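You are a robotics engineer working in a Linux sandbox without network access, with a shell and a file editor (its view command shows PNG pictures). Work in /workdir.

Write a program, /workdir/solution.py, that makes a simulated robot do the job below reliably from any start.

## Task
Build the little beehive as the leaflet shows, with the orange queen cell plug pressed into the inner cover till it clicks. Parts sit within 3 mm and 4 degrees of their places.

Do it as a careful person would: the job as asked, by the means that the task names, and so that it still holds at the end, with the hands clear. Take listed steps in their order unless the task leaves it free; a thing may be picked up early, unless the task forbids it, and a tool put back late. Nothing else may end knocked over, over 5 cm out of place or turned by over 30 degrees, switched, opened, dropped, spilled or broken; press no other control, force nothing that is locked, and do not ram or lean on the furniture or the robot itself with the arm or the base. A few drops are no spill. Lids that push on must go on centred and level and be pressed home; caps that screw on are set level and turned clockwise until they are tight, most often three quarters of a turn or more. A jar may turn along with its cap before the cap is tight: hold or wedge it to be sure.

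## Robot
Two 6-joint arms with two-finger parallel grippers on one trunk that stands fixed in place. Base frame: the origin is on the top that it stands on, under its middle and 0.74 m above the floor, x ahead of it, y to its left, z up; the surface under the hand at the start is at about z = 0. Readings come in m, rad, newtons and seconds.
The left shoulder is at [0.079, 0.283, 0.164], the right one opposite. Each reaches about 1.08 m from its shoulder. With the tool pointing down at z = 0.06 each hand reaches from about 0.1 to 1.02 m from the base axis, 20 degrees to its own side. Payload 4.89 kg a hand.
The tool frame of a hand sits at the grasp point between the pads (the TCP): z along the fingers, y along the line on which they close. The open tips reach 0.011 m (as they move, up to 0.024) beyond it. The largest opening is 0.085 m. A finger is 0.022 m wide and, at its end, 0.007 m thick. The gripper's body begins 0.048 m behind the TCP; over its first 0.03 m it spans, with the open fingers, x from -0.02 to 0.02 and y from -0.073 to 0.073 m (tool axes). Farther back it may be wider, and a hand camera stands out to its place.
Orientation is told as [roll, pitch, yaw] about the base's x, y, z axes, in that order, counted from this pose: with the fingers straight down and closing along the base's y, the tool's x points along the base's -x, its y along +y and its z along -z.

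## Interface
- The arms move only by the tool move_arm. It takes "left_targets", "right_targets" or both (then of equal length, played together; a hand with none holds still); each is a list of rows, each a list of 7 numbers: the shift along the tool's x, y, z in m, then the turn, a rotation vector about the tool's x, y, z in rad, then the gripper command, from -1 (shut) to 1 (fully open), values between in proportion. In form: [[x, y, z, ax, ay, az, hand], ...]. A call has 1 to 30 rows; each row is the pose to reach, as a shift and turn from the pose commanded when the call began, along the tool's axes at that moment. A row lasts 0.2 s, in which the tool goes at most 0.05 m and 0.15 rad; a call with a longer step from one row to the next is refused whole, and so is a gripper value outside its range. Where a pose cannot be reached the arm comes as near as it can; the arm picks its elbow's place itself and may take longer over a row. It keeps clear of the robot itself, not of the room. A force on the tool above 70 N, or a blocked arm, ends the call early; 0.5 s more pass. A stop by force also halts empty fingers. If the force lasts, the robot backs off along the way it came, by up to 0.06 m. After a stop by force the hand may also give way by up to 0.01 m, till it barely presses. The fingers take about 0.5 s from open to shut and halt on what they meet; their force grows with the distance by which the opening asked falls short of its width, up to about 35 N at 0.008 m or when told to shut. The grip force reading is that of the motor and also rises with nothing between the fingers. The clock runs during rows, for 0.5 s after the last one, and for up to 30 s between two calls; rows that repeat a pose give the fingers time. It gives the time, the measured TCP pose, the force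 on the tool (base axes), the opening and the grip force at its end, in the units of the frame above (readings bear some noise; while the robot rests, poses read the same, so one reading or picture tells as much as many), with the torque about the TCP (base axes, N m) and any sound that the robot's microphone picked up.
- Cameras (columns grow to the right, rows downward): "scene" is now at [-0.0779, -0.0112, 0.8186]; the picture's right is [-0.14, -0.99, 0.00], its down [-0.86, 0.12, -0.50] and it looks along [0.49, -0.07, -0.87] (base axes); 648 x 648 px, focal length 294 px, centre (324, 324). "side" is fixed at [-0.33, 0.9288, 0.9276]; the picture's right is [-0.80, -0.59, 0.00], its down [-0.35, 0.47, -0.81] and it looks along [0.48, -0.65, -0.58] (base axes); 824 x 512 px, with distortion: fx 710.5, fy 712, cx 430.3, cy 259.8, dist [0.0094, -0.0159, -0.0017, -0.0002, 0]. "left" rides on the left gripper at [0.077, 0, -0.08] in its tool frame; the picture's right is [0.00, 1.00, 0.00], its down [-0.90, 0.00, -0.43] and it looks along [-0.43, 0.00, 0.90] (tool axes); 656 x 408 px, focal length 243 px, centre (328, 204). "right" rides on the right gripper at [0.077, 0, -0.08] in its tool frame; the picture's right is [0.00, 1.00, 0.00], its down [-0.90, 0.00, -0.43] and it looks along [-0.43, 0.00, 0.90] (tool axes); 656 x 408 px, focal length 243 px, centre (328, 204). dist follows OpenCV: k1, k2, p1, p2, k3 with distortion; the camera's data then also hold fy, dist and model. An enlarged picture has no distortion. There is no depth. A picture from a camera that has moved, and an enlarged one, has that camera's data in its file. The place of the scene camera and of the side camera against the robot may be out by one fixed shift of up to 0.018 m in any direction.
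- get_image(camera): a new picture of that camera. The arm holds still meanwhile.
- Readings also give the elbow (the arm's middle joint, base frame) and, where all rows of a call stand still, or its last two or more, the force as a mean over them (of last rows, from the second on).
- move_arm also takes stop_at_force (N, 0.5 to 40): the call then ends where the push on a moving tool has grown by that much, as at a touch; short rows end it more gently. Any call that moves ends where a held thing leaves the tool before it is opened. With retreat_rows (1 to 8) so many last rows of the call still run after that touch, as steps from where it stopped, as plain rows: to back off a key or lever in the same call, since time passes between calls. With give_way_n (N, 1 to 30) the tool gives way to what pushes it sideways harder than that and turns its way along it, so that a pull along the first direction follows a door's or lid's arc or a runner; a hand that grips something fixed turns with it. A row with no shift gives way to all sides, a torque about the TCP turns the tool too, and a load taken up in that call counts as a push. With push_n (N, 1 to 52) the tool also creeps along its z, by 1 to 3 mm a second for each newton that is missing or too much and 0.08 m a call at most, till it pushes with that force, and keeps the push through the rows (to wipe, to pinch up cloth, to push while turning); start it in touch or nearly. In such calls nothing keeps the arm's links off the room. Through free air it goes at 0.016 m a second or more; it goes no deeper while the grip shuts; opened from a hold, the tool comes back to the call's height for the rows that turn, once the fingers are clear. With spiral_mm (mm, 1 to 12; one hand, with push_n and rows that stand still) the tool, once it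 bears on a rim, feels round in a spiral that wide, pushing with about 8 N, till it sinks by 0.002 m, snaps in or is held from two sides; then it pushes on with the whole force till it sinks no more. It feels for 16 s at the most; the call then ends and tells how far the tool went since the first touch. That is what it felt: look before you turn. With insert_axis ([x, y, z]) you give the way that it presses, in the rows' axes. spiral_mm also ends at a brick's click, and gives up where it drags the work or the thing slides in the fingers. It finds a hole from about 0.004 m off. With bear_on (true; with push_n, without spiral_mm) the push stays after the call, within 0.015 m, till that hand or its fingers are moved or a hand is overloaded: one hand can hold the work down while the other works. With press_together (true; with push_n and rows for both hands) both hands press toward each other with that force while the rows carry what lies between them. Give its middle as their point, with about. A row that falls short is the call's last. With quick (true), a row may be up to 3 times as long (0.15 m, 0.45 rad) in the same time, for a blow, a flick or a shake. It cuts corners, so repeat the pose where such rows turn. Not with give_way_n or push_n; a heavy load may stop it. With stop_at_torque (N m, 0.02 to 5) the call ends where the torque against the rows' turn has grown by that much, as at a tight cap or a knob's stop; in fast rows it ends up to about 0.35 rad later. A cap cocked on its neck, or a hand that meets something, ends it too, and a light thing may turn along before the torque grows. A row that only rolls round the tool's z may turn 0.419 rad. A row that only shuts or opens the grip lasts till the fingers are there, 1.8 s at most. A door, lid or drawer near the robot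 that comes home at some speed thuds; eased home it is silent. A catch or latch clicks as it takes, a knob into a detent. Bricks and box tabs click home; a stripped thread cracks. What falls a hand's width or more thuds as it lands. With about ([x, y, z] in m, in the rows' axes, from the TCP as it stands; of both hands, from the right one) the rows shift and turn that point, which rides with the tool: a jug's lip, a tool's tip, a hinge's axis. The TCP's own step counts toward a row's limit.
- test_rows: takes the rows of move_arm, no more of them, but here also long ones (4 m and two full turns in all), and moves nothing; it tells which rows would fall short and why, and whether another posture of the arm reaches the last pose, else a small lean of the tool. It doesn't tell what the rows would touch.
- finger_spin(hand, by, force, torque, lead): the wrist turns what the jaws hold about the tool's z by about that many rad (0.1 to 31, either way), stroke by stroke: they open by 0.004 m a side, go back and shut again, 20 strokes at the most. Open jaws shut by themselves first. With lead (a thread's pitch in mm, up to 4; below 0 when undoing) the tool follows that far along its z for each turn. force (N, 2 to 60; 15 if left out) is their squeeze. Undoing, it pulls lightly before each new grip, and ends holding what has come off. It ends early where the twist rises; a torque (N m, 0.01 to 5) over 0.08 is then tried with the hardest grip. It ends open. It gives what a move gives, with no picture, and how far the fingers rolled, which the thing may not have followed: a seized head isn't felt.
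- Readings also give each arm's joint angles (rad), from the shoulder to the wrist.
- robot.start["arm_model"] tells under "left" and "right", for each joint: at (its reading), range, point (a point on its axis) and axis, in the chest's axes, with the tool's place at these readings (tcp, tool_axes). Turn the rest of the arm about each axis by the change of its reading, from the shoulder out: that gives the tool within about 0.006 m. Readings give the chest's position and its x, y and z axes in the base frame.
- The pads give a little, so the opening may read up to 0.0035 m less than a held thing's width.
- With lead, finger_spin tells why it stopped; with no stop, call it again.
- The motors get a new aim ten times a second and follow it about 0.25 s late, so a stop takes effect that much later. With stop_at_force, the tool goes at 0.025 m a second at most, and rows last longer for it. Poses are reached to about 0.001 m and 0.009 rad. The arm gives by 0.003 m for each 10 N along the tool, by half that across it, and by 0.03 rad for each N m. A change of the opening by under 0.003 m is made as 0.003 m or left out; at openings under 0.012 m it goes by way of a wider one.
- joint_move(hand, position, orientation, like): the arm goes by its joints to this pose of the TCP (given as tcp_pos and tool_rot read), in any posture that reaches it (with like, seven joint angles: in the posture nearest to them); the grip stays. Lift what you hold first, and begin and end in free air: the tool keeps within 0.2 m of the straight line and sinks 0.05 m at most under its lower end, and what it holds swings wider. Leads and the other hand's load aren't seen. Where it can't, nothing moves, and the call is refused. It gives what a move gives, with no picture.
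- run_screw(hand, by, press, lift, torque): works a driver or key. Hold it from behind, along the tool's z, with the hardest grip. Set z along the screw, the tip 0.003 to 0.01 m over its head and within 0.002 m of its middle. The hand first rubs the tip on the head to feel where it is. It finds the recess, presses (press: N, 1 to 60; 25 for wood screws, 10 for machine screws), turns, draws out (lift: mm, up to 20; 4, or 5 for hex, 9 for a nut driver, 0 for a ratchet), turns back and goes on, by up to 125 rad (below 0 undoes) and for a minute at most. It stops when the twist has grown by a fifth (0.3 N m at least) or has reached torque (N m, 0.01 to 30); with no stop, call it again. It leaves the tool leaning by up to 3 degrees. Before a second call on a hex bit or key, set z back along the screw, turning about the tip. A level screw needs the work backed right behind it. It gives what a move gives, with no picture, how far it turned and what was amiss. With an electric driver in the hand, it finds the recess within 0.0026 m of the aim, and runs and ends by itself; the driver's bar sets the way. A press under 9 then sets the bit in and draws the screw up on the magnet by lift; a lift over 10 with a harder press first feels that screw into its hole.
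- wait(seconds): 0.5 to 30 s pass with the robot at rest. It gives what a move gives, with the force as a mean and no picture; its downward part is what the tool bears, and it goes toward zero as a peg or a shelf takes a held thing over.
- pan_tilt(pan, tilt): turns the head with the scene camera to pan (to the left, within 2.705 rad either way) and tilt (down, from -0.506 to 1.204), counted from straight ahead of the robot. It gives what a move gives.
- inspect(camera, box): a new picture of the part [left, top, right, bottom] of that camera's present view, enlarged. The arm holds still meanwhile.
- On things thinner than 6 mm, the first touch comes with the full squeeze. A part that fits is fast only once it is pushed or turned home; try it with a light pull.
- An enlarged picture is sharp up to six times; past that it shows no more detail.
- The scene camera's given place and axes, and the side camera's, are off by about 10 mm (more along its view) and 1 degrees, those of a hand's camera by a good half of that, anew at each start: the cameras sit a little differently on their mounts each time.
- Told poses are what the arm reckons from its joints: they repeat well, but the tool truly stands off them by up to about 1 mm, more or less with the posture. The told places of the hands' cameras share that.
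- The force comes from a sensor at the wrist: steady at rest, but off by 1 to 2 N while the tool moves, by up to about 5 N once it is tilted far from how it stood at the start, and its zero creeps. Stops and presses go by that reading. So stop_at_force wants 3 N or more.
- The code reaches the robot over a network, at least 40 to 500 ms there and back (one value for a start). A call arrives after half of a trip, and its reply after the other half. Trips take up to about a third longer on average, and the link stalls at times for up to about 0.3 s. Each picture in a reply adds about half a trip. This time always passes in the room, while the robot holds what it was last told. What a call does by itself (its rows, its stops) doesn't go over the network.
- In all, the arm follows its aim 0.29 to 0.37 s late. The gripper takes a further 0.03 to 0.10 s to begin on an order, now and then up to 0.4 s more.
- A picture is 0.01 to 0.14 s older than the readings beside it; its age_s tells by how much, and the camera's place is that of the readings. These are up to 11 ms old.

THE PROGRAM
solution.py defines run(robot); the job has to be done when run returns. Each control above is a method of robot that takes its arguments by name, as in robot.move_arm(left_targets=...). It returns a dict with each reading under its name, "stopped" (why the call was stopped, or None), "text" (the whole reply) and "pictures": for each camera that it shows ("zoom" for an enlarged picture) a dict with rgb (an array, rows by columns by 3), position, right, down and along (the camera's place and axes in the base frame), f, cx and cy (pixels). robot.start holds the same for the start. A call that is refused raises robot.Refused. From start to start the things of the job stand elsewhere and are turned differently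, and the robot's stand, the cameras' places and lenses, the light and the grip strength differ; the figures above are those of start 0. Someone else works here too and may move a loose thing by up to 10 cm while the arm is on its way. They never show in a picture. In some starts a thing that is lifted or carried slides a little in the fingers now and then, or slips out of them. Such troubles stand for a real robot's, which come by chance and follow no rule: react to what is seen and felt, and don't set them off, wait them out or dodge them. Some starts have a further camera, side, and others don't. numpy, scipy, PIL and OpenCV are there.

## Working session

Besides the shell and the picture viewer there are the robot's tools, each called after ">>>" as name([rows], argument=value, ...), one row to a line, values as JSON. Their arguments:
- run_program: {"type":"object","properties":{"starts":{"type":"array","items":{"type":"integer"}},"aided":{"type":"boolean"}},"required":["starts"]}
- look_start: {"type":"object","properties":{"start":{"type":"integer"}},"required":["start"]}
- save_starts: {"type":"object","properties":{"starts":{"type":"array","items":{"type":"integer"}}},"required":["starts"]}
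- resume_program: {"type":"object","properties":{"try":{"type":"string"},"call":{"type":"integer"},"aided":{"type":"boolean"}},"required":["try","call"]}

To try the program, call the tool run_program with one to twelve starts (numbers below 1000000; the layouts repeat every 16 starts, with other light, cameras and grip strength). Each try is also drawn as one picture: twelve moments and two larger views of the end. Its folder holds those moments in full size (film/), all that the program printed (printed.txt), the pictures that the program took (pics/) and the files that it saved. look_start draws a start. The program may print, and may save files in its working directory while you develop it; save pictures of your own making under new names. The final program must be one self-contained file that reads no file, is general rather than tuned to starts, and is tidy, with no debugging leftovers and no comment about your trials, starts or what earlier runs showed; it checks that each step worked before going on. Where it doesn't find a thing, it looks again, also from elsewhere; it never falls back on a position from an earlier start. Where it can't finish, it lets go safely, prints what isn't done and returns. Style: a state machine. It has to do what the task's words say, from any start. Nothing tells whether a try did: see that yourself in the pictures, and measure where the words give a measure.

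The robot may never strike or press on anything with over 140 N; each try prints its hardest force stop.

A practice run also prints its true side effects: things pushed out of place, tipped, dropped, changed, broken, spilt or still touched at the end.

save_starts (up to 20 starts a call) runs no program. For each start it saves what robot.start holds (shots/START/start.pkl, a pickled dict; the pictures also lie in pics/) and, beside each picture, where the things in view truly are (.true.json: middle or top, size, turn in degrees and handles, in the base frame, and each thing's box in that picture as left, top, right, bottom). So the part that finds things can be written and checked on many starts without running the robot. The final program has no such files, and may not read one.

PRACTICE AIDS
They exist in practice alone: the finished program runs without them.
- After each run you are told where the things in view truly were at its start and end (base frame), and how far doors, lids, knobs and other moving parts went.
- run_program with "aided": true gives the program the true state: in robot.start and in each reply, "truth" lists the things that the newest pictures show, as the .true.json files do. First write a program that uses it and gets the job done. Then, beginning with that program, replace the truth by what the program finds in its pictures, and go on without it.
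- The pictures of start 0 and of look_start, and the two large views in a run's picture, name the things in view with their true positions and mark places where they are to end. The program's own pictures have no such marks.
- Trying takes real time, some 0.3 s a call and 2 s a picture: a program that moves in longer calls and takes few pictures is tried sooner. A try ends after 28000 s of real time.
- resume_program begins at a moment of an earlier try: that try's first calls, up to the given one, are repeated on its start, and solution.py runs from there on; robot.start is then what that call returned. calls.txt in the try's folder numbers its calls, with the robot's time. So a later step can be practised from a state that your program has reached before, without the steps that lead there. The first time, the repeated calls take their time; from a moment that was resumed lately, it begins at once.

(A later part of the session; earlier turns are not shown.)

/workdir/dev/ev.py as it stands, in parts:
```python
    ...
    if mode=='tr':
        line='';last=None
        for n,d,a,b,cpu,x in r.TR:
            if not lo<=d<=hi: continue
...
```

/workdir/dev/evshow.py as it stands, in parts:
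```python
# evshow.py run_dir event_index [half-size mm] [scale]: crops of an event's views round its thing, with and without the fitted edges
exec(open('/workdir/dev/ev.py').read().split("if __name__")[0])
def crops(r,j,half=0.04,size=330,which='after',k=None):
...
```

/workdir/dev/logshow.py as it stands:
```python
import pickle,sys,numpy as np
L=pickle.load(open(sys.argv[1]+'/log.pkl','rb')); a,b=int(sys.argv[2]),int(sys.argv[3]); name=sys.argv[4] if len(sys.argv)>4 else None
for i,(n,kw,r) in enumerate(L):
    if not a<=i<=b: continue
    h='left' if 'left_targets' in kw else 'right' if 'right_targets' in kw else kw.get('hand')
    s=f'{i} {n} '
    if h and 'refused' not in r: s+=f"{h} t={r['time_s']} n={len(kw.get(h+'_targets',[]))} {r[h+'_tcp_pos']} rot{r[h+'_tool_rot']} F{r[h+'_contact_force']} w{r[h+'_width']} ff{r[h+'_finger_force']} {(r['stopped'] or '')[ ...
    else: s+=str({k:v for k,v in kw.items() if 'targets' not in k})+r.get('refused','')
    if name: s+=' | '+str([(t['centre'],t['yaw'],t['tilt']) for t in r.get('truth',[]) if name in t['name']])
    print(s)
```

>>> run_program(starts=[96,97,98,101,102,103,104,105,107,108,109,110], aided=true)

```text
start 96: the program ran to its end; ended at 869 s after 469 calls; force stops 0; side effects: none; picture: runs/012_start96/film.png
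truly, at the start (base frame, m): hive floor middle [0.403, 0.01, 0.068], turned 85.0 degrees; blue side board middle [0.204, 0.277, 0.069], turned -104.0 degrees; blue side board middle [0.247, 0.266, 0.069], turned -104.0 degrees; yellow entrance board middle [0.289, 0.256, 0.069], turned -104.0 degrees; white vent board middle [0.332, 0.245, 0.069], turned -104.0 degrees; wax frame middle [0.172, -0.138, 0.058], turned -111.0 degrees; wax frame middle [0.156, -0.181, 0.058], turned -111.0 degrees; wax frame middle [0.139, -0.224, 0.058], turned -111.0 degrees; fondant feeder middle [0.264, -0.376, 0.05], turned -128.0 degrees; inner cover middle [0.502, 0.266, 0.014], turned -91.0 degrees; hive roof middle [0.528, -0.237, 0.034], turned -174.0 degrees; queen cell plug middle [0.559, -0.102, 0.008], turned -126.0 degrees; beehive leaflet middle [0.708, 0.29, 0.133], turned -89.0 degrees; cell block middle [0.226, -0.03, 0.017], turned -90.0 degrees
truly, at the end (base frame, m): hive floor middle [0.403, 0.01, 0.068], turned 85.0 degrees; blue side board middle [0.396, 0.107, 0.075], turned -5.0 degrees; blue side board middle [0.381, -0.086, 0.075], turned 175.0 degrees; yellow entrance board middle [0.455, 0.005, 0.075], turned 86.0 degrees; white vent board middle [0.322, 0.016, 0.075], turned 85.0 degrees; wax frame middle [0.391, 0.031, 0.076], turned -94.0 degrees; wax frame middle [0.384, -0.049, 0.076], turned -95.0 degrees; wax frame middle [0.387, -0.009, 0.076], turned -95.0 degrees; fondant feeder middle [0.393, 0.071, 0.076], turned -95.0 degrees; inner cover middle [0.389, 0.011, 0.144], turned 85.0 degrees; hive roof middle [0.389, 0.011, 0.154], turned -95.0 degrees; queen cell plug middle [0.385, -0.029, 0.133], turned -12.0 degrees
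The hive is built.
calls 469 cpu 111

start 97: the program ran to its end; ended at 776 s after 460 calls; force stops 0; side effects: none; picture: runs/012_start97/film.png
truly, at the start (base frame, m): hive floor middle [0.418, 0.192, 0.068], turned -106.0 degrees; blue side board middle [0.233, 0.495, 0.069], turned -100.0 degrees; blue side board middle [0.276, 0.487, 0.069], turned -100.0 degrees; yellow entrance board middle [0.319, 0.479, 0.069], turned -100.0 degrees; white vent board middle [0.362, 0.471, 0.069], turned -100.0 degrees; wax frame middle [0.176, 0.022, 0.058], turned -82.0 degrees; wax frame middle [0.183, -0.023, 0.058], turned -82.0 degrees; wax frame middle [0.189, -0.069, 0.058], turned -82.0 degrees; fondant feeder middle [0.395, -0.224, 0.05], turned 29.0 degrees; inner cover middle [0.495, 0.456, 0.014], turned -89.0 degrees; hive roof middle [0.567, -0.122, 0.034], turned 84.0 degrees; queen cell plug middle [0.111, 0.175, 0.008], turned -99.0 degrees; board rack middle [0.298, 0.483, 0.013], turned -100.0 degrees; cell block middle [0.226, 0.17, 0.017], turned -90.0 degrees; frame rack middle [0.183, -0.023, 0.011], turned -82.0 degrees; beehive leaflet middle [0.707, 0.495, 0.133], turned -85.0 degrees
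truly, at the end (base frame, m): hive floor middle [0.419, 0.19, 0.068], turned -105.0 degrees; blue side board middle [0.408, 0.093, 0.075], turned -15.0 degrees; blue side board middle [0.46, 0.28, 0.075], turned 165.0 degrees; yellow entrance board middle [0.369, 0.203, 0.075], turned -105.0 degrees; white vent board middle [0.499, 0.169, 0.075], turned -105.0 degrees; wax frame middle [0.428, 0.167, 0.076], turned -104.0 degrees; wax frame middle [0.439, 0.206, 0.076], turned -104.0 degrees; wax frame middle [0.449, 0.244, 0.076], turned -104.0 degrees; fondant feeder middle [0.419, 0.128, 0.076], turned 75.0 degrees; inner cover middle [0.434, 0.185, 0.144], turned -105.0 degrees; hive roof middle [0.434, 0.186, 0.154], turned 75.0 degrees; queen cell plug middle [0.444, 0.224, 0.133], turned 111.0 degrees
Setback: the vent board is not where it was
Setback: the side board is not where it was
Setback: the fingers did not close on the queen cell plug
Setback: the hands cannot get clear
The hive is built.
calls 460 cpu 98

start 98: the program ran to its end; ended at 785 s after 409 calls; force stops 0; side effects: none; picture: runs/012_start98/film.png
truly, at the start (base frame, m): hive floor middle [0.389, 0.011, 0.068], turned -84.0 degrees; blue side board middle [0.213, 0.293, 0.069], turned -92.0 degrees; blue side board middle [0.257, 0.291, 0.069], turned -92.0 degrees; yellow entrance board middle [0.301, 0.289, 0.069], turned -92.0 degrees; white vent board middle [0.345, 0.287, 0.069], turned -92.0 degrees; wax frame middle [0.214, -0.199, 0.058], turned -96.0 degrees; wax frame middle [0.208, -0.244, 0.058], turned -96.0 degrees; wax frame middle [0.203, -0.29, 0.058], turned -96.0 degrees; fondant feeder middle [0.197, -0.42, 0.05], turned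 167.0 degrees; inner cover middle [0.494, 0.328, 0.014], turned -97.0 degrees; hive roof middle [0.536, -0.285, 0.034], turned -109.0 degrees; queen cell plug middle [0.223, 0.108, 0.008], turned 127.0 degrees; beehive leaflet middle [0.701, 0.299, 0.133], turned -90.0 degrees; board rack middle [0.279, 0.29, 0.013], turned -92.0 degrees
truly, at the end (base frame, m): hive floor middle [0.389, 0.011, 0.068], turned -84.0 degrees; blue side board middle [0.414, -0.084, 0.075], turned 6.0 degrees; blue side board middle [0.394, 0.109, 0.075], turned -174.0 degrees; yellow entrance board middle [0.337, 0.006, 0.075], turned 96.0 degrees; white vent board middle [0.471, 0.02, 0.075], turned 96.0 degrees; wax frame middle [0.402, 0.033, 0.076], turned -84.0 degrees; wax frame middle [0.397, 0.072, 0.076], turned -84.0 degrees; wax frame middle [0.406, -0.007, 0.076], turned 96.0 degrees; fondant feeder middle [0.411, -0.047, 0.076], turned 96.0 degrees; inner cover middle [0.404, 0.012, 0.144], turned -84.0 degrees; hive roof middle [0.405, 0.013, 0.154], turned -84.0 degrees; queen cell plug middle [0.4, 0.052, 0.133], turned 50.0 degrees
Setback: the left hand did not get where it was sent
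The hive is built.
calls 409 cpu 108

start 101: the program ran to its end; ended at 1253 s after 683 calls; force stops 0; side effects: none; picture: runs/012_start101/film.png
truly, at the start (base frame, m): hive floor middle [0.401, 0.017, 0.068], turned 97.0 degrees; blue side board middle [0.167, 0.237, 0.069], turned -67.0 degrees; blue side board middle [0.2, 0.251, 0.069], turned -67.0 degrees; yellow entrance board middle [0.241, 0.268, 0.069], turned -67.0 degrees; white vent board middle [0.281, 0.286, 0.069], turned -67.0 degrees; wax frame middle [0.213, -0.191, 0.058], turned -86.0 degrees; wax frame middle [0.216, -0.237, 0.058], turned -86.0 degrees; wax frame middle [0.219, -0.283, 0.058], turned -86.0 degrees; fondant feeder middle [0.349, -0.402, 0.05], turned -64.0 degrees; inner cover middle [0.455, 0.283, 0.014], turned -103.0 degrees; hive roof middle [0.554, -0.281, 0.034], turned -79.0 degrees; queen cell plug middle [0.117, 0.059, 0.008], turned 30.0 degrees; board rack middle [0.221, 0.26, 0.013], turned -67.0 degrees; hand brush middle [0.74, -0.42, 0.039], turned -82.0 degrees; frame rack middle [0.216, -0.237, 0.011], turned -86.0 degrees; cell block middle [0.226, -0.03, 0.017], turned -90.0 degrees
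truly, at the end (base frame, m): hive floor middle [0.401, 0.017, 0.068], turned 97.0 degrees; blue side board middle [0.375, 0.112, 0.075], turned 7.0 degrees; blue side board middle [0.397, -0.082, 0.075], turned 7.0 degrees; yellow entrance board middle [0.453, 0.022, 0.075], turned -83.0 degrees; white vent board middle [0.32, 0.007, 0.075], turned -83.0 degrees; wax frame middle [0.389, -0.005, 0.076], turned -83.0 degrees; wax frame middle [0.394, -0.046, 0.076], turned -84.0 degrees; wax frame middle [0.385, 0.034, 0.076], turned -84.0 degrees; fondant feeder middle [0.38, 0.074, 0.076], turned -84.0 degrees; inner cover middle [0.387, 0.015, 0.144], turned 97.0 degrees; hive roof middle [0.554, -0.281, 0.034], turned -79.0 degrees; queen cell plug middle [0.391, -0.025, 0.133], turned 19.0 degrees; board rack middle [0.219, 0.259, 0.013], turned -67.0 degrees
Setback: the fingers did not close on the queen cell plug
Setback: the plug is not where it was
Setback: the queen cell plug is not to be seen
Setback: the queen cell plug is not to be seen
Setback: the queen cell plug is not to be seen
Setback: the queen cell plug is not to be seen
Setback: the queen cell plug is not to be seen
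Setback: the queen cell plug is not to be seen
Not done: queen cell plug, roof
calls 683 cpu 227

start 102: the program ran to its end; ended at 675 s after 354 calls; force stops 0; side effects: none; picture: runs/012_start102/film.png
truly, at the start (base frame, m): hive floor middle [0.444, -0.094, 0.068], turned 114.0 degrees; blue side board middle [0.203, 0.198, 0.069], turned -92.0 degrees; blue side board middle [0.247, 0.197, 0.069], turned -92.0 degrees; yellow entrance board middle [0.291, 0.195, 0.069], turned -92.0 degrees; white vent board middle [0.335, 0.193, 0.069], turned -92.0 degrees; wax frame middle [0.284, -0.282, 0.058], turned -84.0 degrees; wax frame middle [0.289, -0.328, 0.058], turned -84.0 degrees; wax frame middle [0.293, -0.374, 0.058], turned -84.0 degrees; fondant feeder middle [0.314, -0.519, 0.05], turned 61.0 degrees; inner cover middle [0.487, 0.229, 0.014], turned -97.0 degrees; hive roof middle [0.553, -0.492, 0.034], turned -97.0 degrees; queen cell plug middle [0.165, -0.253, 0.008], turned -111.0 degrees; beehive leaflet middle [0.703, 0.174, 0.133], turned -91.0 degrees; frame rack middle [0.289, -0.328, 0.011], turned -84.0 degrees
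truly, at the end (base frame, m): hive floor middle [0.444, -0.094, 0.068], turned 114.0 degrees; blue side board middle [0.39, -0.012, 0.075], turned 25.0 degrees; blue side board middle [0.471, -0.189, 0.075], turned 25.0 degrees; yellow entrance board middle [0.492, -0.073, 0.075], turned -66.0 degrees; white vent board middle [0.369, -0.128, 0.075], turned -65.0 degrees; wax frame middle [0.456, -0.155, 0.076], turned -66.0 degrees; wax frame middle [0.439, -0.119, 0.076], turned -66.0 degrees; wax frame middle [0.423, -0.082, 0.076], turned -66.0 degrees; fondant feeder middle [0.406, -0.046, 0.076], turned 115.0 degrees; inner cover middle [0.43, -0.1, 0.144], turned 115.0 degrees; hive roof middle [0.43, -0.1, 0.154], turned 114.0 degrees; queen cell plug middle [0.447, -0.137, 0.133], turned 10.0 degrees
The hive is built.
calls 354 cpu 67

start 103: the program ran to its end; ended at 674 s after 407 calls; force stops 0; side effects: none; picture: runs/012_start103/film.png
truly, at the start (base frame, m): hive floor middle [0.438, -0.132, 0.068], turned -92.0 degrees; blue side board middle [0.193, 0.096, 0.069], turned -91.0 degrees; blue side board middle [0.237, 0.096, 0.069], turned -91.0 degrees; yellow entrance board middle [0.281, 0.095, 0.069], turned -91.0 degrees; white vent board middle [0.325, 0.094, 0.069], turned -91.0 degrees; wax frame middle [0.308, -0.312, 0.058], turned -117.0 degrees; wax frame middle [0.287, -0.353, 0.058], turned -117.0 degrees; wax frame middle [0.267, -0.394, 0.058], turned -117.0 degrees; fondant feeder middle [0.178, -0.535, 0.05], turned -18.0 degrees; inner cover middle [0.468, 0.191, 0.014], turned -91.0 degrees; hive roof middle [0.49, -0.468, 0.034], turned 87.0 degrees; queen cell plug middle [0.229, -0.209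, 0.008], turned 157.0 degrees; beehive leaflet middle [0.693, 0.216, 0.133], turned -92.0 degrees; frame rack middle [0.287, -0.353, 0.011], turned -117.0 degrees; board rack middle [0.259, 0.095, 0.013], turned -91.0 degrees
truly, at the end (base frame, m): hive floor middle [0.438, -0.132, 0.068], turned -92.0 degrees; blue side board middle [0.45, -0.229, 0.075], turned -2.0 degrees; blue side board middle [0.455, -0.035, 0.075], turned -2.0 degrees; yellow entrance board middle [0.386, -0.131, 0.075], turned -92.0 degrees; white vent board middle [0.519, -0.135, 0.075], turned -92.0 degrees; wax frame middle [0.454, -0.072, 0.076], turned -92.0 degrees; wax frame middle [0.453, -0.112, 0.076], turned -92.0 degrees; wax frame middle [0.453, -0.153, 0.076], turned -92.0 degrees; fondant feeder middle [0.451, -0.192, 0.076], turned -92.0 degrees; inner cover middle [0.453, -0.132, 0.144], turned -92.0 degrees; hive roof middle [0.454, -0.132, 0.154], turned -92.0 degrees; queen cell plug middle [0.454, -0.092, 0.133], turned 53.0 degrees
Setback: the vent board is not where it was
The hive is built.
calls 407 cpu 96

start 104: the program ran to its end; ended at 740 s after 432 calls; force stops 0; side effects: none; picture: runs/012_start104/film.png
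truly, at the start (base frame, m): hive floor middle [0.421, -0.133, 0.068], turned -91.0 degrees; blue side board middle [0.136, 0.041, 0.069], turned -78.0 degrees; blue side board middle [0.179, 0.05, 0.069], turned -78.0 degrees; yellow entrance board middle [0.222, 0.059, 0.069], turned -78.0 degrees; white vent board middle [0.265, 0.068, 0.069], turned -78.0 degrees; wax frame middle [0.293, -0.389, 0.058], turned -111.0 degrees; wax frame middle [0.276, -0.431, 0.058], turned -111.0 degrees; wax frame middle [0.259, -0.474, 0.058], turned -111.0 degrees; fondant feeder middle [0.128, -0.563, 0.05], turned -106.0 degrees; inner cover middle [0.436, 0.158, 0.014], turned -93.0 degrees; hive roof middle [0.522, -0.401, 0.034], turned 8.0 degrees; queen cell plug middle [0.288, -0.294, 0.008], turned 103.0 degrees; beehive leaflet middle [0.713, 0.114, 0.133], turned -89.0 degrees; hand brush middle [0.74, -0.57, 0.039], turned -82.0 degrees; frame rack middle [0.276, -0.431, 0.011], turned -111.0 degrees
truly, at the end (base frame, m): hive floor middle [0.421, -0.133, 0.068], turned -91.0 degrees; blue side board middle [0.435, -0.231, 0.075], turned -1.0 degrees; blue side board middle [0.439, -0.037, 0.075], turned -1.0 degrees; yellow entrance board middle [0.369, -0.132, 0.075], turned -91.0 degrees; white vent board middle [0.504, -0.135, 0.075], turned -91.0 degrees; wax frame middle [0.437, -0.073, 0.076], turned -92.0 degrees; wax frame middle [0.436, -0.113, 0.076], turned -92.0 degrees; wax frame middle [0.435, -0.153, 0.076], turned -92.0 degrees; fondant feeder middle [0.435, -0.193, 0.076], turned -91.0 degrees; inner cover middle [0.436, -0.133, 0.144], turned -91.0 degrees; hive roof middle [0.437, -0.133, 0.154], turned 89.0 degrees; queen cell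 plug middle [0.437, -0.093, 0.133], turned 15.0 degrees
Setback: the entrance board has slipped out of the left hand
Setback: the cover has slipped out of the left hand
The hive is built.
calls 432 cpu 86

start 105: the program ran to its end; ended at 826 s after 421 calls; force stops 0; side effects: none; picture: runs/012_start105/film.png
truly, at the start (base frame, m): hive floor middle [0.414, -0.035, 0.068], turned -178.0 degrees; blue side board middle [0.178, 0.187, 0.069], turned -58.0 degrees; blue side board middle [0.216, 0.21, 0.069], turned -58.0 degrees; yellow entrance board middle [0.253, 0.233, 0.069], turned -58.0 degrees; white vent board middle [0.29, 0.256, 0.069], turned -58.0 degrees; wax frame middle [0.208, -0.145, 0.019], turned 87.0 degrees; wax frame middle [0.205, -0.17, 0.04], turned 87.0 degrees; wax frame middle [0.256, -0.245, 0.041], turned -81.0 degrees; fondant feeder middle [0.253, -0.416, 0.05], turned 106.0 degrees; inner cover middle [0.475, 0.313, 0.014], turned -98.0 degrees; hive roof middle [0.548, -0.346, 0.034], turned -64.0 degrees; queen cell plug middle [0.136, 0.018, 0.008], turned -174.0 degrees; beehive leaflet middle [0.687, 0.3, 0.133], turned -90.0 degrees; board rack middle [0.234, 0.221, 0.013], turned -58.0 degrees
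truly, at the end (base frame, m): hive floor middle [0.414, -0.035, 0.068], turned -178.0 degrees; blue side board middle [0.317, -0.053, 0.075], turned -88.0 degrees; blue side board middle [0.511, -0.048, 0.075], turned -89.0 degrees; yellow entrance board middle [0.412, 0.017, 0.075], turned 2.0 degrees; white vent board middle [0.416, -0.118, 0.075], turned 2.0 degrees; wax frame middle [0.395, -0.051, 0.076], turned -179.0 degrees; wax frame middle [0.434, -0.051, 0.076], turned -178.0 degrees; wax frame middle [0.475, -0.05, 0.076], turned -179.0 degrees; fondant feeder middle [0.354, -0.051, 0.076], turned -179.0 degrees; inner cover middle [0.414, -0.05, 0.144], turned -178.0 degrees; hive roof middle [0.414, -0.05, 0.154], turned 2.0 degrees; queen cell plug middle [0.454, -0.049, 0.133], turned 39.0 degrees
The hive is built.
calls 421 cpu 109

start 107: the program ran to its end; ended at 1000 s after 428 calls; force stops 0; side effects: none; picture: runs/012_start107/film.png
truly, at the start (base frame, m): hive floor middle [0.426, -0.196, 0.068], turned -78.0 degrees; blue side board middle [0.206, 0.097, 0.069], turned -106.0 degrees; blue side board middle [0.249, 0.085, 0.069], turned -106.0 degrees; yellow entrance board middle [0.291, 0.073, 0.069], turned -106.0 degrees; white vent board middle [0.333, 0.06, 0.069], turned -106.0 degrees; wax frame middle [0.303, -0.432, 0.058], turned -125.0 degrees; wax frame middle [0.277, -0.47, 0.058], turned -125.0 degrees; wax frame middle [0.251, -0.507, 0.058], turned -125.0 degrees; fondant feeder middle [0.2, -0.634, 0.05], turned -101.0 degrees; inner cover middle [0.484, 0.105, 0.014], turned -99.0 degrees; hive roof middle [0.529, -0.518, 0.034], turned -118.0 degrees; queen cell plug middle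 [0.243, -0.321, 0.008], turned 92.0 degrees; beehive leaflet middle [0.709, -0.053, 0.133], turned -87.0 degrees; frame rack middle [0.277, -0.47, 0.011], turned -125.0 degrees; hand brush middle [0.74, -0.62, 0.039], turned -82.0 degrees; board rack middle [0.27, 0.079, 0.013], turned -106.0 degrees
truly, at the end (base frame, m): hive floor middle [0.426, -0.196, 0.068], turned -78.0 degrees; blue side board middle [0.46, -0.288, 0.075], turned 12.0 degrees; blue side board middle [0.422, -0.098, 0.075], turned 12.0 degrees; yellow entrance board middle [0.375, -0.207, 0.075], turned -78.0 degrees; white vent board middle [0.506, -0.18, 0.075], turned -79.0 degrees; wax frame middle [0.428, -0.134, 0.076], turned -78.0 degrees; wax frame middle [0.435, -0.173, 0.076], turned -78.0 degrees; wax frame middle [0.444, -0.212, 0.076], turned -78.0 degrees; fondant feeder middle [0.452, -0.252, 0.076], turned -78.0 degrees; inner cover middle [0.441, -0.194, 0.144], turned -79.0 degrees; hive roof middle [0.529, -0.518, 0.034], turned -118.0 degrees; queen cell plug middle [0.231, -0.32, 0.008], turned 159.0 degrees
Setback: the left arm finds no way
Setback: the left arm finds no way
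Setback: the fingers did not close on the queen cell plug
Setback: the plug is not where it was
Setback: the plug is not where it was
Setback: the plug is not where it was
Setback: the fingers did not close on the queen cell plug
Setback: the plug is not where it was
Not done: queen cell plug, roof
calls 428 cpu 185

start 108: the program ran to its end; ended at 1187 s after 598 calls; force stops 0; side effects: none; picture: runs/012_start108/film.png
truly, at the start (base frame, m): hive floor middle [0.371, -0.128, 0.068], turned -81.0 degrees; blue side board middle [0.146, 0.084, 0.069], turned -53.0 degrees; blue side board middle [0.181, 0.111, 0.069], turned -53.0 degrees; yellow entrance board middle [0.216, 0.137, 0.069], turned -53.0 degrees; white vent board middle [0.251, 0.164, 0.069], turned -53.0 degrees; wax frame middle [0.244, -0.301, 0.058], turned -96.0 degrees; wax frame middle [0.239, -0.347, 0.058], turned -96.0 degrees; wax frame middle [0.233, -0.392, 0.058], turned -96.0 degrees; fondant feeder middle [0.175, -0.566, 0.05], turned 115.0 degrees; inner cover middle [0.429, 0.224, 0.014], turned 93.0 degrees; hive roof middle [0.448, -0.538, 0.034], turned 177.0 degrees; queen cell plug middle [0.053, -0.199, 0.008], turned -95.0 degrees; hand brush middle [0.69, -0.57, 0.039], turned -82.0 degrees; beehive leaflet middle [0.648, 0.039, 0.133], turned -89.0 degrees
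truly, at the end (base frame, m): hive floor middle [0.371, -0.128, 0.068], turned -81.0 degrees; blue side board middle [0.401, -0.222, 0.075], turned 9.0 degrees; blue side board middle [0.371, -0.03, 0.075], turned 9.0 degrees; yellow entrance board middle [0.319, -0.135, 0.075], turned -81.0 degrees; white vent board middle [0.452, -0.114, 0.075], turned -81.0 degrees; wax frame middle [0.377, -0.065, 0.076], turned -81.0 degrees; wax frame middle [0.383, -0.104, 0.076], turned 99.0 degrees; wax frame middle [0.389, -0.144, 0.076], turned -81.0 degrees; fondant feeder middle [0.395, -0.185, 0.076], turned 99.0 degrees; inner cover middle [0.387, -0.125, 0.144], turned -81.0 degrees; hive roof middle [0.387, -0.125, 0.154], turned -81.0 degrees; queen cell plug middle [0.381, -0.086, 0.133], turned 65.0 degrees
Setback: the entrance board has slipped out of the left hand
Setback: the right arm finds no way
Setback: the fingers met something on their way to the third wax frame
Setback: the fingers met something on their way to the third wax frame
Setback: the fingers met something on their way to the third wax frame
Setback: the fingers met something on their way to the third wax frame
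Setback: the cover has slipped out of the left hand
The hive is built.
calls 598 cpu 145

start 109: the program ran to its end; ended at 1557 s after 812 calls; force stops 0; side effects: none; picture: runs/012_start109/film.png
truly, at the start (base frame, m): hive floor middle [0.42, 0.015, 0.068], turned -101.0 degrees; blue side board middle [0.138, 0.259, 0.069], turned -77.0 degrees; blue side board middle [0.181, 0.269, 0.069], turned -77.0 degrees; yellow entrance board middle [0.221, 0.279, 0.069], turned -77.0 degrees; white vent board middle [0.259, 0.287, 0.069], turned -77.0 degrees; wax frame middle [0.201, -0.131, 0.058], turned -83.0 degrees; wax frame middle [0.206, -0.177, 0.058], turned -83.0 degrees; wax frame middle [0.212, -0.223, 0.058], turned -83.0 degrees; fondant feeder middle [0.247, -0.437, 0.05], turned -166.0 degrees; inner cover middle [0.438, 0.288, 0.014], turned -81.0 degrees; hive roof middle [0.438, -0.272, 0.034], turned -78.0 degrees; queen cell plug middle [0.15, -0.301, 0.008], turned -110.0 degrees; hand brush middle [0.69, -0.42, 0.039], turned -82.0 degrees; board rack middle [0.194, 0.272, 0.013], turned -77.0 degrees; beehive leaflet middle [0.656, 0.279, 0.133], turned -90.0 degrees; cell block middle [0.176, -0.03, 0.017], turned -90.0 degrees
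truly, at the end (base frame, m): hive floor middle [0.42, 0.015, 0.068], turned -101.0 degrees; blue side board middle [0.417, -0.084, 0.075], turned -10.0 degrees; blue side board middle [0.452, 0.108, 0.075], turned -11.0 degrees; yellow entrance board middle [0.369, 0.025, 0.075], turned -101.0 degrees; white vent board middle [0.5, 0.0, 0.075], turned -101.0 degrees; wax frame middle [0.431, -0.006, 0.076], turned -100.0 degrees; wax frame middle [0.439, 0.032, 0.076], turned -100.0 degrees; wax frame middle [0.445, 0.072, 0.076], turned -100.0 degrees; fondant feeder middle [0.424, -0.046, 0.076], turned 80.0 degrees; inner cover middle [0.444, 0.518, 0.014], turned 88.0 degrees; hive roof middle [0.438, -0.272, 0.034], turned -78.0 degrees; queen cell plug middle [0.443, 0.049, 0.116], turned -81.0 degrees
Setback: stopped in row 9 (right hand): the arm was blocked (forearm on something outside); the commanded pose is now the measured one
Setback: the left hand did not get where it was sent
Setback: the hive is not where it was
Setback: the plug is not where it was
Setback: the queen cell plug is not to be seen
Setback: the queen cell plug is not to be seen
Setback: the queen cell plug is not to be seen
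Setback: the queen cell plug is not to be seen
Setback: the queen cell plug is not to be seen
Setback: the queen cell plug is not to be seen
Not done: queen cell plug, roof
calls 812 cpu 355

start 110: the program ran to its end; ended at 960 s after 562 calls; force stops 0; side effects: none; picture: runs/012_start110/film.png
truly, at the start (base frame, m): hive floor middle [0.45, -0.002, 0.068], turned -162.0 degrees; blue side board middle [0.122, 0.156, 0.069], turned -110.0 degrees; blue side board middle [0.164, 0.141, 0.069], turned -110.0 degrees; yellow entrance board middle [0.205, 0.126, 0.069], turned -110.0 degrees; white vent board middle [0.246, 0.111, 0.069], turned -110.0 degrees; wax frame middle [0.323, -0.201, 0.058], turned -106.0 degrees; wax frame middle [0.31, -0.245, 0.058], turned -106.0 degrees; wax frame middle [0.298, -0.289, 0.058], turned -106.0 degrees; fondant feeder middle [0.279, -0.493, 0.05], turned -12.0 degrees; inner cover middle [0.479, 0.279, 0.014], turned -86.0 degrees; hive roof middle [0.549, -0.323, 0.034], turned -109.0 degrees; queen cell plug middle [0.149, -0.2, 0.008], turned -173.0 degrees; beehive leaflet middle [0.721, 0.271, 0.133], turned -91.0 degrees; frame rack middle [0.31, -0.245, 0.011], turned -106.0 degrees; hand brush middle [0.74, -0.42, 0.039], turned -82.0 degrees; cell block middle [0.226, -0.03, 0.017], turned -90.0 degrees
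truly, at the end (base frame, m): hive floor middle [0.45, -0.002, 0.068], turned -162.0 degrees; blue side board middle [0.362, -0.046, 0.075], turned -72.0 degrees; blue side board middle [0.546, 0.013, 0.075], turned -72.0 degrees; yellow entrance board middle [0.435, 0.047, 0.075], turned 18.0 degrees; white vent board middle [0.475, -0.08, 0.075], turned 18.0 degrees; wax frame middle [0.475, -0.01, 0.076], turned 18.0 degrees; wax frame middle [0.513, 0.003, 0.076], turned 18.0 degrees; wax frame middle [0.437, -0.022, 0.076], turned 18.0 degrees; fondant feeder middle [0.398, -0.034, 0.076], turned -162.0 degrees; inner cover middle [0.455, -0.017, 0.144], turned -163.0 degrees; hive roof middle [0.453, -0.016, 0.154], turned -163.0 degrees; queen cell plug middle [0.493, -0.005, 0.133], turned -62.0 degrees
Setback: the frame has slipped out of the right hand
Setback: the frame has slipped out of the right hand
Setback: the fingers did not close on the third wax frame
Setback: the fingers did not close on the inner cover
Setback: the plug has slipped out of the right hand
The hive is built.
calls 562 cpu 131
```

```bash
cd /workdir; export OMP_NUM_THREADS=1; python - <<'EOF'
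s=open('dev/ev.py').read()
s=s.replace("""        line='';last=None
""","""        line='';last=None; normal='choose choose reach grasp lift carry align lower release check'.split()
        by=collections.defaultdict(list)
        for x in r.TR: by[x[1]].append(x)
        r.TR=[x for d in by for x in by[d] if len(sys.argv)>3 or len(by[d])>12+3*(d==9) or any('!!' in y[5] or y[4]>6 for y in by[d] if y[0]!='get_bearings')]
""")
open('dev/ev.py','w').write(s)
EOF
for s in 101 107 109; do echo == $s; python dev/ev.py runs/012_start$s tr | cut -c1-1800; done
```

```text
== 101

[9] choose:287 choose:287(7.1s)<plug left cost 5.7 flaw 2.5 w 10> reach:287 choose:294(5.5s)<plug left cost 5.7 flaw 2.5 w 10> reach:294 grasp:299<!! the fingers did not close on the queen cell plug> recover:305(1.8s) choose:315<plug right cost 1.9 flaw 0.5 w 22> reach:315 grasp:321 lift:325 carry:326 align:328 lower:333 release:334 check:336 choose:340 press:340 check:346<!! the plug is not where it was> recover:350(24.5s) choose:409<!! the queen cell plug is not to be seen> recover:409(25.2s) choose:467<!! the queen cell plug is not to be seen> recover:467(24.5s) choose:519<!! the queen cell plug is not to be seen> recover:519(24.6s) choose:571<!! the queen cell plug is not to be seen> recover:571(24.9s) choose:630<!! the queen cell plug is not to be seen> recover:630(23.4s) choose:683<!! the queen cell plug is not to be seen> give_up:683
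== 107

[9] choose:284 choose:284<plug left cost 3.3 flaw 0.5 w 22> reach:284(5.2s)<!! the left arm finds no way> recover:285 choose:296<plug left cost 4.2 flaw 0.5 w 22> reach:296(12.2s)<!! the left arm finds no way> recover:298 choose:309(11.6s)<plug right cost 6.9 flaw 2.0 w 10> reach:309 grasp:316<!! the fingers did not close on the queen cell plug> recover:322(2.1s) choose:334(11.1s)<plug right cost 6.8 flaw 3.0 w 10> reach:334<!! the plug is not where it was> recover:340 choose:352(10.7s)<plug right cost 6.8 flaw 3.0 w 10> reach:352<!! the plug is not where it was> recover:357 choose:369(10.7s)<plug right cost 6.3 flaw 2.5 w 10> reach:369 choose:374(12.6s)<plug right cost 6.8 flaw 2.5 w 10> reach:374<!! the plug is not where it was> recover:379 choose:390(10.5s)<plug right cost 6.3 flaw 2.5 w 10> reach:390 choose:395(11.1s)<plug right cost 6.3 flaw 2.5 w 10> reach:395 grasp:399<!! the fingers did not close on the queen cell plug> recover:405(1.9s) choose:417(11.1s)<plug right cost 6.6 flaw 2.5 w 10> reach:417(1.6s)<!! the plug is not where it was> give_up:425
== 109

[0] get_bearings:1(89.2s)<!! stopped in row 9 (right hand): the arm was blocked (forearm on something outside); the commanded pose is now the measured one> recover:99(34.8s)<!! the left hand did not get where it was sent> recover:147(2.7s) choose:157<vent board left cost 1.1 flaw 0.3 w 8> reach:157 grasp:162 lift:166 carry:167 align:168 lower:173 release:175 check:177
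[5] choose:285 choose:285<frame right cost 0.4 flaw 0.0 w 22> reach:285 grasp:290 lift:294 carry:295 align:296 lower:301 release:303 check:305 choose:309<frame left cost -17.0 flaw 0.0 w 22> reach:309 grasp:315 lift:319 carry:320 align:321 lower:326 release:328 check:330
[9] choose:409 choose:409<plug right cost 0.2 flaw 0.0 w 22> reach:409 grasp:417 lift:421 carry:422 align:424 lower:429 release:430 check:432 choose:436 press:436 check:442 choose:446(2.3s)<plug left cost -10.3 flaw 0.5 w 22> reach:446 grasp:453 lift:457 carry:458 align:459(2.6s)<!! the hive is not where it was> recover:463(10.7s) carry:492 align:495(2.2s) lower:500 release:501 check:503(3.6s)<!! the plug is not where it was> recover:507(26.7s) choose:561<!! the queen cell plug is not to be seen> recover:561(23.7s) choose:602<!! the queen cell plug is not to be seen> recover:602(27.6s) choose:652<!! the queen cell plug is not to be seen> recover:652(27.4s) choose:710<!! the queen cell plug is not to be seen> recover:710(26.4s) choose:761<!! the queen cell plug is not to be seen> recover:761(27.5s) choose:809<!! the queen cell plug is not to be seen> give_up:809
```

```bash
cd /workdir; export OMP_NUM_THREADS=1; python dev/ev.py runs/012_start101 ev 9 | head -9; python dev/logshow.py runs/012_start101 294 304 "queen cell plug" | grep -v inspect | cut -c1-220; python dev/logshow.py runs/012_start101 333 347 "queen cell plug" | grep -v inspect | cut -c1-220; echo; python dev/ev.py runs/012_start109 all 9 | grep -v '^     ' | head -16;  python dev/logshow.py runs/012_start109 429 462 "queen cell plug" | grep -v inspect | cut -c1-220
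```

```text
47 293 plug slr  err [-10.53  -6.56  14.89   0.   102.29] was [-11.4  -6.3  12.9   0.  102.9] e0.59 c0.37 s4.23
48 298 plug slr  err [-10.39  -6.53  14.27   0.   102.26] was [-10.5  -6.6  14.9   0.  102.3] e0.58 c0.33 s4.23
50 314 stock sslr cpu 1.0 6
51 320 plug r  err [0.02 0.32 0.5  0.   0.97] was [-0.7  0.2  1.2  0.  -0.3] e0.96 c0.50 s1.49
52 331 plug slr  err [ -0.53  -0.71  -0.06 -78.7   -0.2 ] was [  0.4  -1.6   1.9 -79.1  -0.7] e0.89 c0.41 s3.59
55 339 plug slr  err [  0.58   0.13   0.72 -50.14   0.91] was [  0.5   2.2  11.3 -72.7   0.4] e0.93 c0.24 s2.53
57 349 plug slr FAILED err [  0.58   0.13   1.72 -50.14   0.91] was [  0.6   0.1   1.7 -50.1   0.9] e0.85 c0.14 s2.61
59 362 stock sslr cpu 3.2 5
60 369 stock sslrrr cpu 3.8 5
294 move_arm left t=498.7 n=2 [0.1641, 0.1055, 0.0717] rot[0.07, 1.082, 0.829] F[1.0, 3.0, -3.0] w0.0279 ff0.1   | [([0.117, 0.059, 0.008], 30.0, 75)]
295 wait {'seconds': 0.5} | [([0.117, 0.059, 0.008], 30.0, 75)]
299 move_arm left t=502.5 n=1 [0.1612, 0.1102, 0.0708] rot[0.071, 1.08, 0.9] F[0.8, 3.1, -3.0] w0.0279 ff0.0   | [([0.117, 0.059, 0.008], 30.0, 75)]
300 move_arm left t=503.8 n=3 [0.1395, 0.0877, 0.0544] rot[0.073, 1.08, 0.899] F[0.8, 2.8, -3.1] w0.0279 ff0.2   | [([0.117, 0.059, 0.008], 30.0, 75)]
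301 move_arm left t=506.3 n=9 [0.1183, 0.0646, 0.0384] rot[0.075, 1.08, 0.909] F[0.7, 2.9, -3.1] w0.0279 ff0.0   | [([0.117, 0.059, 0.008], 30.0, 75)]
302 move_arm left t=507.6 n=2 [0.12, 0.0642, 0.0425] rot[0.071, 1.092, 0.909] F[1.8, 3.5, 18.2] w0.0 ff28.6   | [([0.116, 0.059, 0.009], 21.0, 80)]
303 move_arm left t=509.8 n=2 [0.1204, 0.0642, 0.0429] rot[0.072, 1.094, 0.909] F[1.1, 3.3, -2.8] w0.0279 ff0.1   | [([0.113, 0.066, 0.008], 103.0, 75)]
304 move_arm left t=511.7 n=6 [0.1579, 0.11, 0.068] rot[0.068, 1.065, 0.902] F[1.3, 3.1, -3.4] w0.0279 ff0.0   | [([0.111, 0.07, 0.008], 106.0, 75)]
333 move_arm right t=564.3 n=18 [0.4029, -0.0383, 0.1685] rot[-0.009, -1.293, 2.206] F[-1.8, 0.1, -2.6] w0.0218 ff39.2 stopped in row 18 (right hand): the force on the t  | [([0.392, -0.023, 0.145], 25.0, 0)]
334 move_arm right t=565.6 n=2 [0.4029, -0.0383, 0.1684] rot[-0.008, -1.293, 2.205] F[-2.5, -0.2, -4.2] w0.0343 ff0.0   | [([0.391, -0.025, 0.134], 19.0, 0)]
335 move_arm right t=567.5 n=6 [0.4425, -0.0933, 0.1878] rot[-0.01, -1.293, 2.206] F[-2.7, 0.3, -4.9] w0.0343 ff0.0   | [([0.391, -0.025, 0.134], 19.0, 0)]
336 wait {'seconds': 0.5} | [([0.391, -0.025, 0.134], 19.0, 0)]
340 move_arm left t=572.5 n=8 [0.3912, -0.0231, 0.2281] rot[0.002, 0.002, -3.025] F[0.0, 1.1, 0.0] w0.0 ff31.9   | [([0.391, -0.025, 0.134], 19.0, 0)]
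341 move_arm left t=574.2 n=5 [0.3902, -0.0225, 0.1882] rot[0.002, 0.002, -3.025] F[0.0, 1.7, 0.3] w0.0 ff31.4   | [([0.391, -0.025, 0.134], 19.0, 0)]
342 move_arm left t=577.0 n=14 [0.3905, -0.023, 0.1787] rot[-0.007, -0.005, -3.025] F[-0.2, 1.1, 2.2] w0.0 ff31.9 stopped in row 11 (left hand): the force on the to snap | [([0.391, -0.025, 0.133], 19.0, 0)]
343 move_arm left t=577.9 n=1 [0.3906, -0.0229, 0.1847] rot[-0.007, -0.005, -3.025] F[-0.4, 1.7, 0.4] w0.0 ff31.9   | [([0.391, -0.025, 0.133], 19.0, 0)]
344 move_arm left t=579.0 n=2 [0.3907, -0.0226, 0.2477] rot[0.003, 0.002, -3.025] F[-0.2, 1.1, -0.4] w0.0 ff31.5   | [([0.391, -0.025, 0.133], 19.0, 0)]
345 move_arm left t=580.7 n=2 [0.3908, -0.0226, 0.248] rot[0.002, 0.002, -3.025] F[-0.4, 1.3, 0.1] w0.0853 ff0.1   | [([0.391, -0.025, 0.133], 19.0, 0)]
346 wait {'seconds': 0.5} | [([0.391, -0.025, 0.133], 19.0, 0)]

66 416 plug slr  err [ 0.57 -0.76  0.73  0.    0.71] was [ 1.9 -0.7  2.8  0.   1.9] e0.85 c0.59 s3.72
67 427 plug slr  err [ 0.6  -0.88 -0.23 12.42  0.28] was [ 1.4 -0.8  0.5 12.4  0.2] e0.90 c0.47 s3.50
68 427 hive slr  [-0.13 -0.52 -0.    0.47  0.02]
69 435 hive slr  [ 0.65 -0.58 -0.    0.55  0.02]
70 435 plug slr  err [ 0.37 -1.33 -0.22 24.84  1.68] was [-1.1 -2.8 10.4 18.3  0.3] e0.89 c0.55 s3.09
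71 445 hive slr  [ 0.26 -0.56 -0.    0.47  0.02]
72 445 plug slr  err [ 1.16 -1.03 -0.78 25.17  0.89] was [ 0.4 -1.3  0.8 24.8  1.7] e0.88 c0.39 s2.29
73 452 plug slr  err [ 0.05 -0.98  0.66 -8.97  0.38] was [  1.2  -1.   -0.8 -11.8   0.9] e0.93 c0.34 s3.07
74 462 plug slr  err [  0.09  -0.21  -0.1  -26.7    1.43] was [  0.2   0.2   0.7 -25.7   0.3] e0.63 c0.30 s2.98
75 462 hive slr FAILED [ 0.26 -0.56 -0.    0.47  0.02]
76 469 hive ssr  [-0.76 -0.47 -0.03  0.5   0.01]
77 469 stock ssr cpu 1.4 5
78 475 stock ssrrr cpu 2.0 5
79 482 stock ssrrrrr cpu 2.1 5
80 491 stock ssrrrrrrr cpu 2.5 6
81 498 plug slr  err [ -0.4    0.16   0.   -33.58   0.58] was [ -0.1   0.3  -0.2 -25.2   0.2] e0.91 c0.55 s2.96
429 move_arm right t=802.3 n=18 [0.4553, 0.0536, 0.1746] rot[0.007, 0.782, 0.342] F[-0.9, -2.2, 0.5] w0.0217 ff28.8 stopped in row 18 (right hand): the force on the t  | [([0.441, 0.05, 0.145], 7.0, 0)]
430 move_arm right t=803.6 n=2 [0.4553, 0.0536, 0.1745] rot[0.007, 0.782, 0.342] F[-1.0, -2.5, -0.1] w0.0344 ff0.1   | [([0.443, 0.052, 0.134], 1.0, 0)]
431 move_arm right t=805.6 n=6 [0.5008, 0.0696, 0.2245] rot[0.007, 0.78, 0.342] F[-0.9, -1.6, -1.1] w0.0344 ff0.2   | [([0.443, 0.052, 0.134], 1.0, 0)]
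432 wait {'seconds': 0.5} | [([0.443, 0.052, 0.134], 1.0, 0)]
436 move_arm right t=810.4 n=8 [0.4422, 0.049, 0.2285] rot[-0.002, 0.002, 0.346] F[0.7, 0.6, 1.4] w0.0 ff23.5   | [([0.443, 0.052, 0.134], 1.0, 0)]
437 move_arm right t=812.1 n=5 [0.4431, 0.0492, 0.1867] rot[-0.007, -0.004, 0.337] F[0.0, 0.0, 1.4] w0.0 ff23.4   | [([0.443, 0.052, 0.134], 1.0, 0)]
438 move_arm right t=814.9 n=14 [0.4428, 0.049, 0.1782] rot[0.007, 0.0, 0.337] F[-0.1, 0.7, 2.9] w0.0 ff23.2 stopped in row 11 (right hand): the force on the t snap | [([0.443, 0.052, 0.133], 1.0, 0)]
439 move_arm right t=815.8 n=1 [0.4429, 0.0499, 0.184] rot[0.006, 0.0, 0.337] F[-0.2, 0.3, 0.9] w0.0 ff24.3   | [([0.443, 0.052, 0.133], 1.0, 0)]
440 move_arm right t=816.9 n=2 [0.4424, 0.0487, 0.2486] rot[-0.002, -0.001, 0.345] F[0.0, 0.4, 0.4] w0.0 ff23.4   | [([0.443, 0.052, 0.133], 1.0, 0)]
441 move_arm right t=818.5 n=2 [0.4423, 0.0486, 0.2484] rot[-0.002, 0.0, 0.345] F[0.0, 0.5, 0.5] w0.0851 ff0.1   | [([0.443, 0.052, 0.133], 1.0, 0)]
442 wait {'seconds': 0.5} | [([0.443, 0.052, 0.133], 1.0, 0)]
446 move_arm right t=825.6 n=8 [0.2431, -0.0736, 0.2722] rot[0.204, -0.782, 0.166] F[0.1, 1.6, 2.9] w0.0851 ff0.2   | [([0.443, 0.052, 0.133], 1.0, 0)]
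447 move_arm left t=829.0 n=13 [0.4458, 0.0938, 0.2531] rot[-0.157, 0.264, 0.41] F[-0.3, 1.1, -0.5] w0.0401 ff0.0   | [([0.443, 0.052, 0.133], 1.0, 0)]
448 move_arm left t=830.2 n=3 [0.4625, 0.0648, 0.2343] rot[-0.017, 0.248, 0.593] F[0.2, 1.1, -0.6] w0.0401 ff0.0   | [([0.443, 0.052, 0.133], 1.0, 0)]
449 wait {'seconds': 0.5} | [([0.443, 0.052, 0.133], 1.0, 0)]
453 move_arm left t=833.7 n=2 [0.4639, 0.0595, 0.2354] rot[-0.004, 0.26, 0.347] F[-0.1, 1.2, -0.7] w0.0401 ff0.1   | [([0.443, 0.052, 0.133], 1.0, 0)]
454 move_arm left t=835.0 n=3 [0.4553, 0.0556, 0.2021] rot[-0.003, 0.257, 0.354] F[0.4, 0.6, -0.2] w0.0401 ff0.1   | [([0.443, 0.052, 0.133], 1.0, 0)]
455 move_arm left t=837.5 n=9 [0.4475, 0.0533, 0.1679] rot[-0.003, 0.258, 0.354] F[0.0, 0.8, -0.5] w0.0401 ff0.1   | [([0.443, 0.052, 0.133], 1.0, 0)]
456 move_arm left t=838.7 n=2 [0.4476, 0.0534, 0.1683] rot[-0.004, 0.257, 0.356] F[0.3, 1.2, 1.0] w0.022 ff28.7   | [([0.443, 0.051, 0.133], 1.0, 0)]
457 move_arm left t=840.2 n=4 [0.4473, 0.0535, 0.2174] rot[-0.002, 0.257, 0.356] F[0.1, 0.9, -2.7] w0.022 ff29.1   | [([0.443, 0.051, 0.182], 1.0, 0)]
458 move_arm left t=844.1 n=15 [0.4448, 0.0444, 0.2279] rot[0.002, 0.257, -0.974] F[0.5, 0.6, -2.1] w0.022 ff28.8   | [([0.442, 0.048, 0.193], -75.0, 0)]
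459 wait {'seconds': 0.5} | [([0.442, 0.048, 0.193], -75.0, 0)]
```

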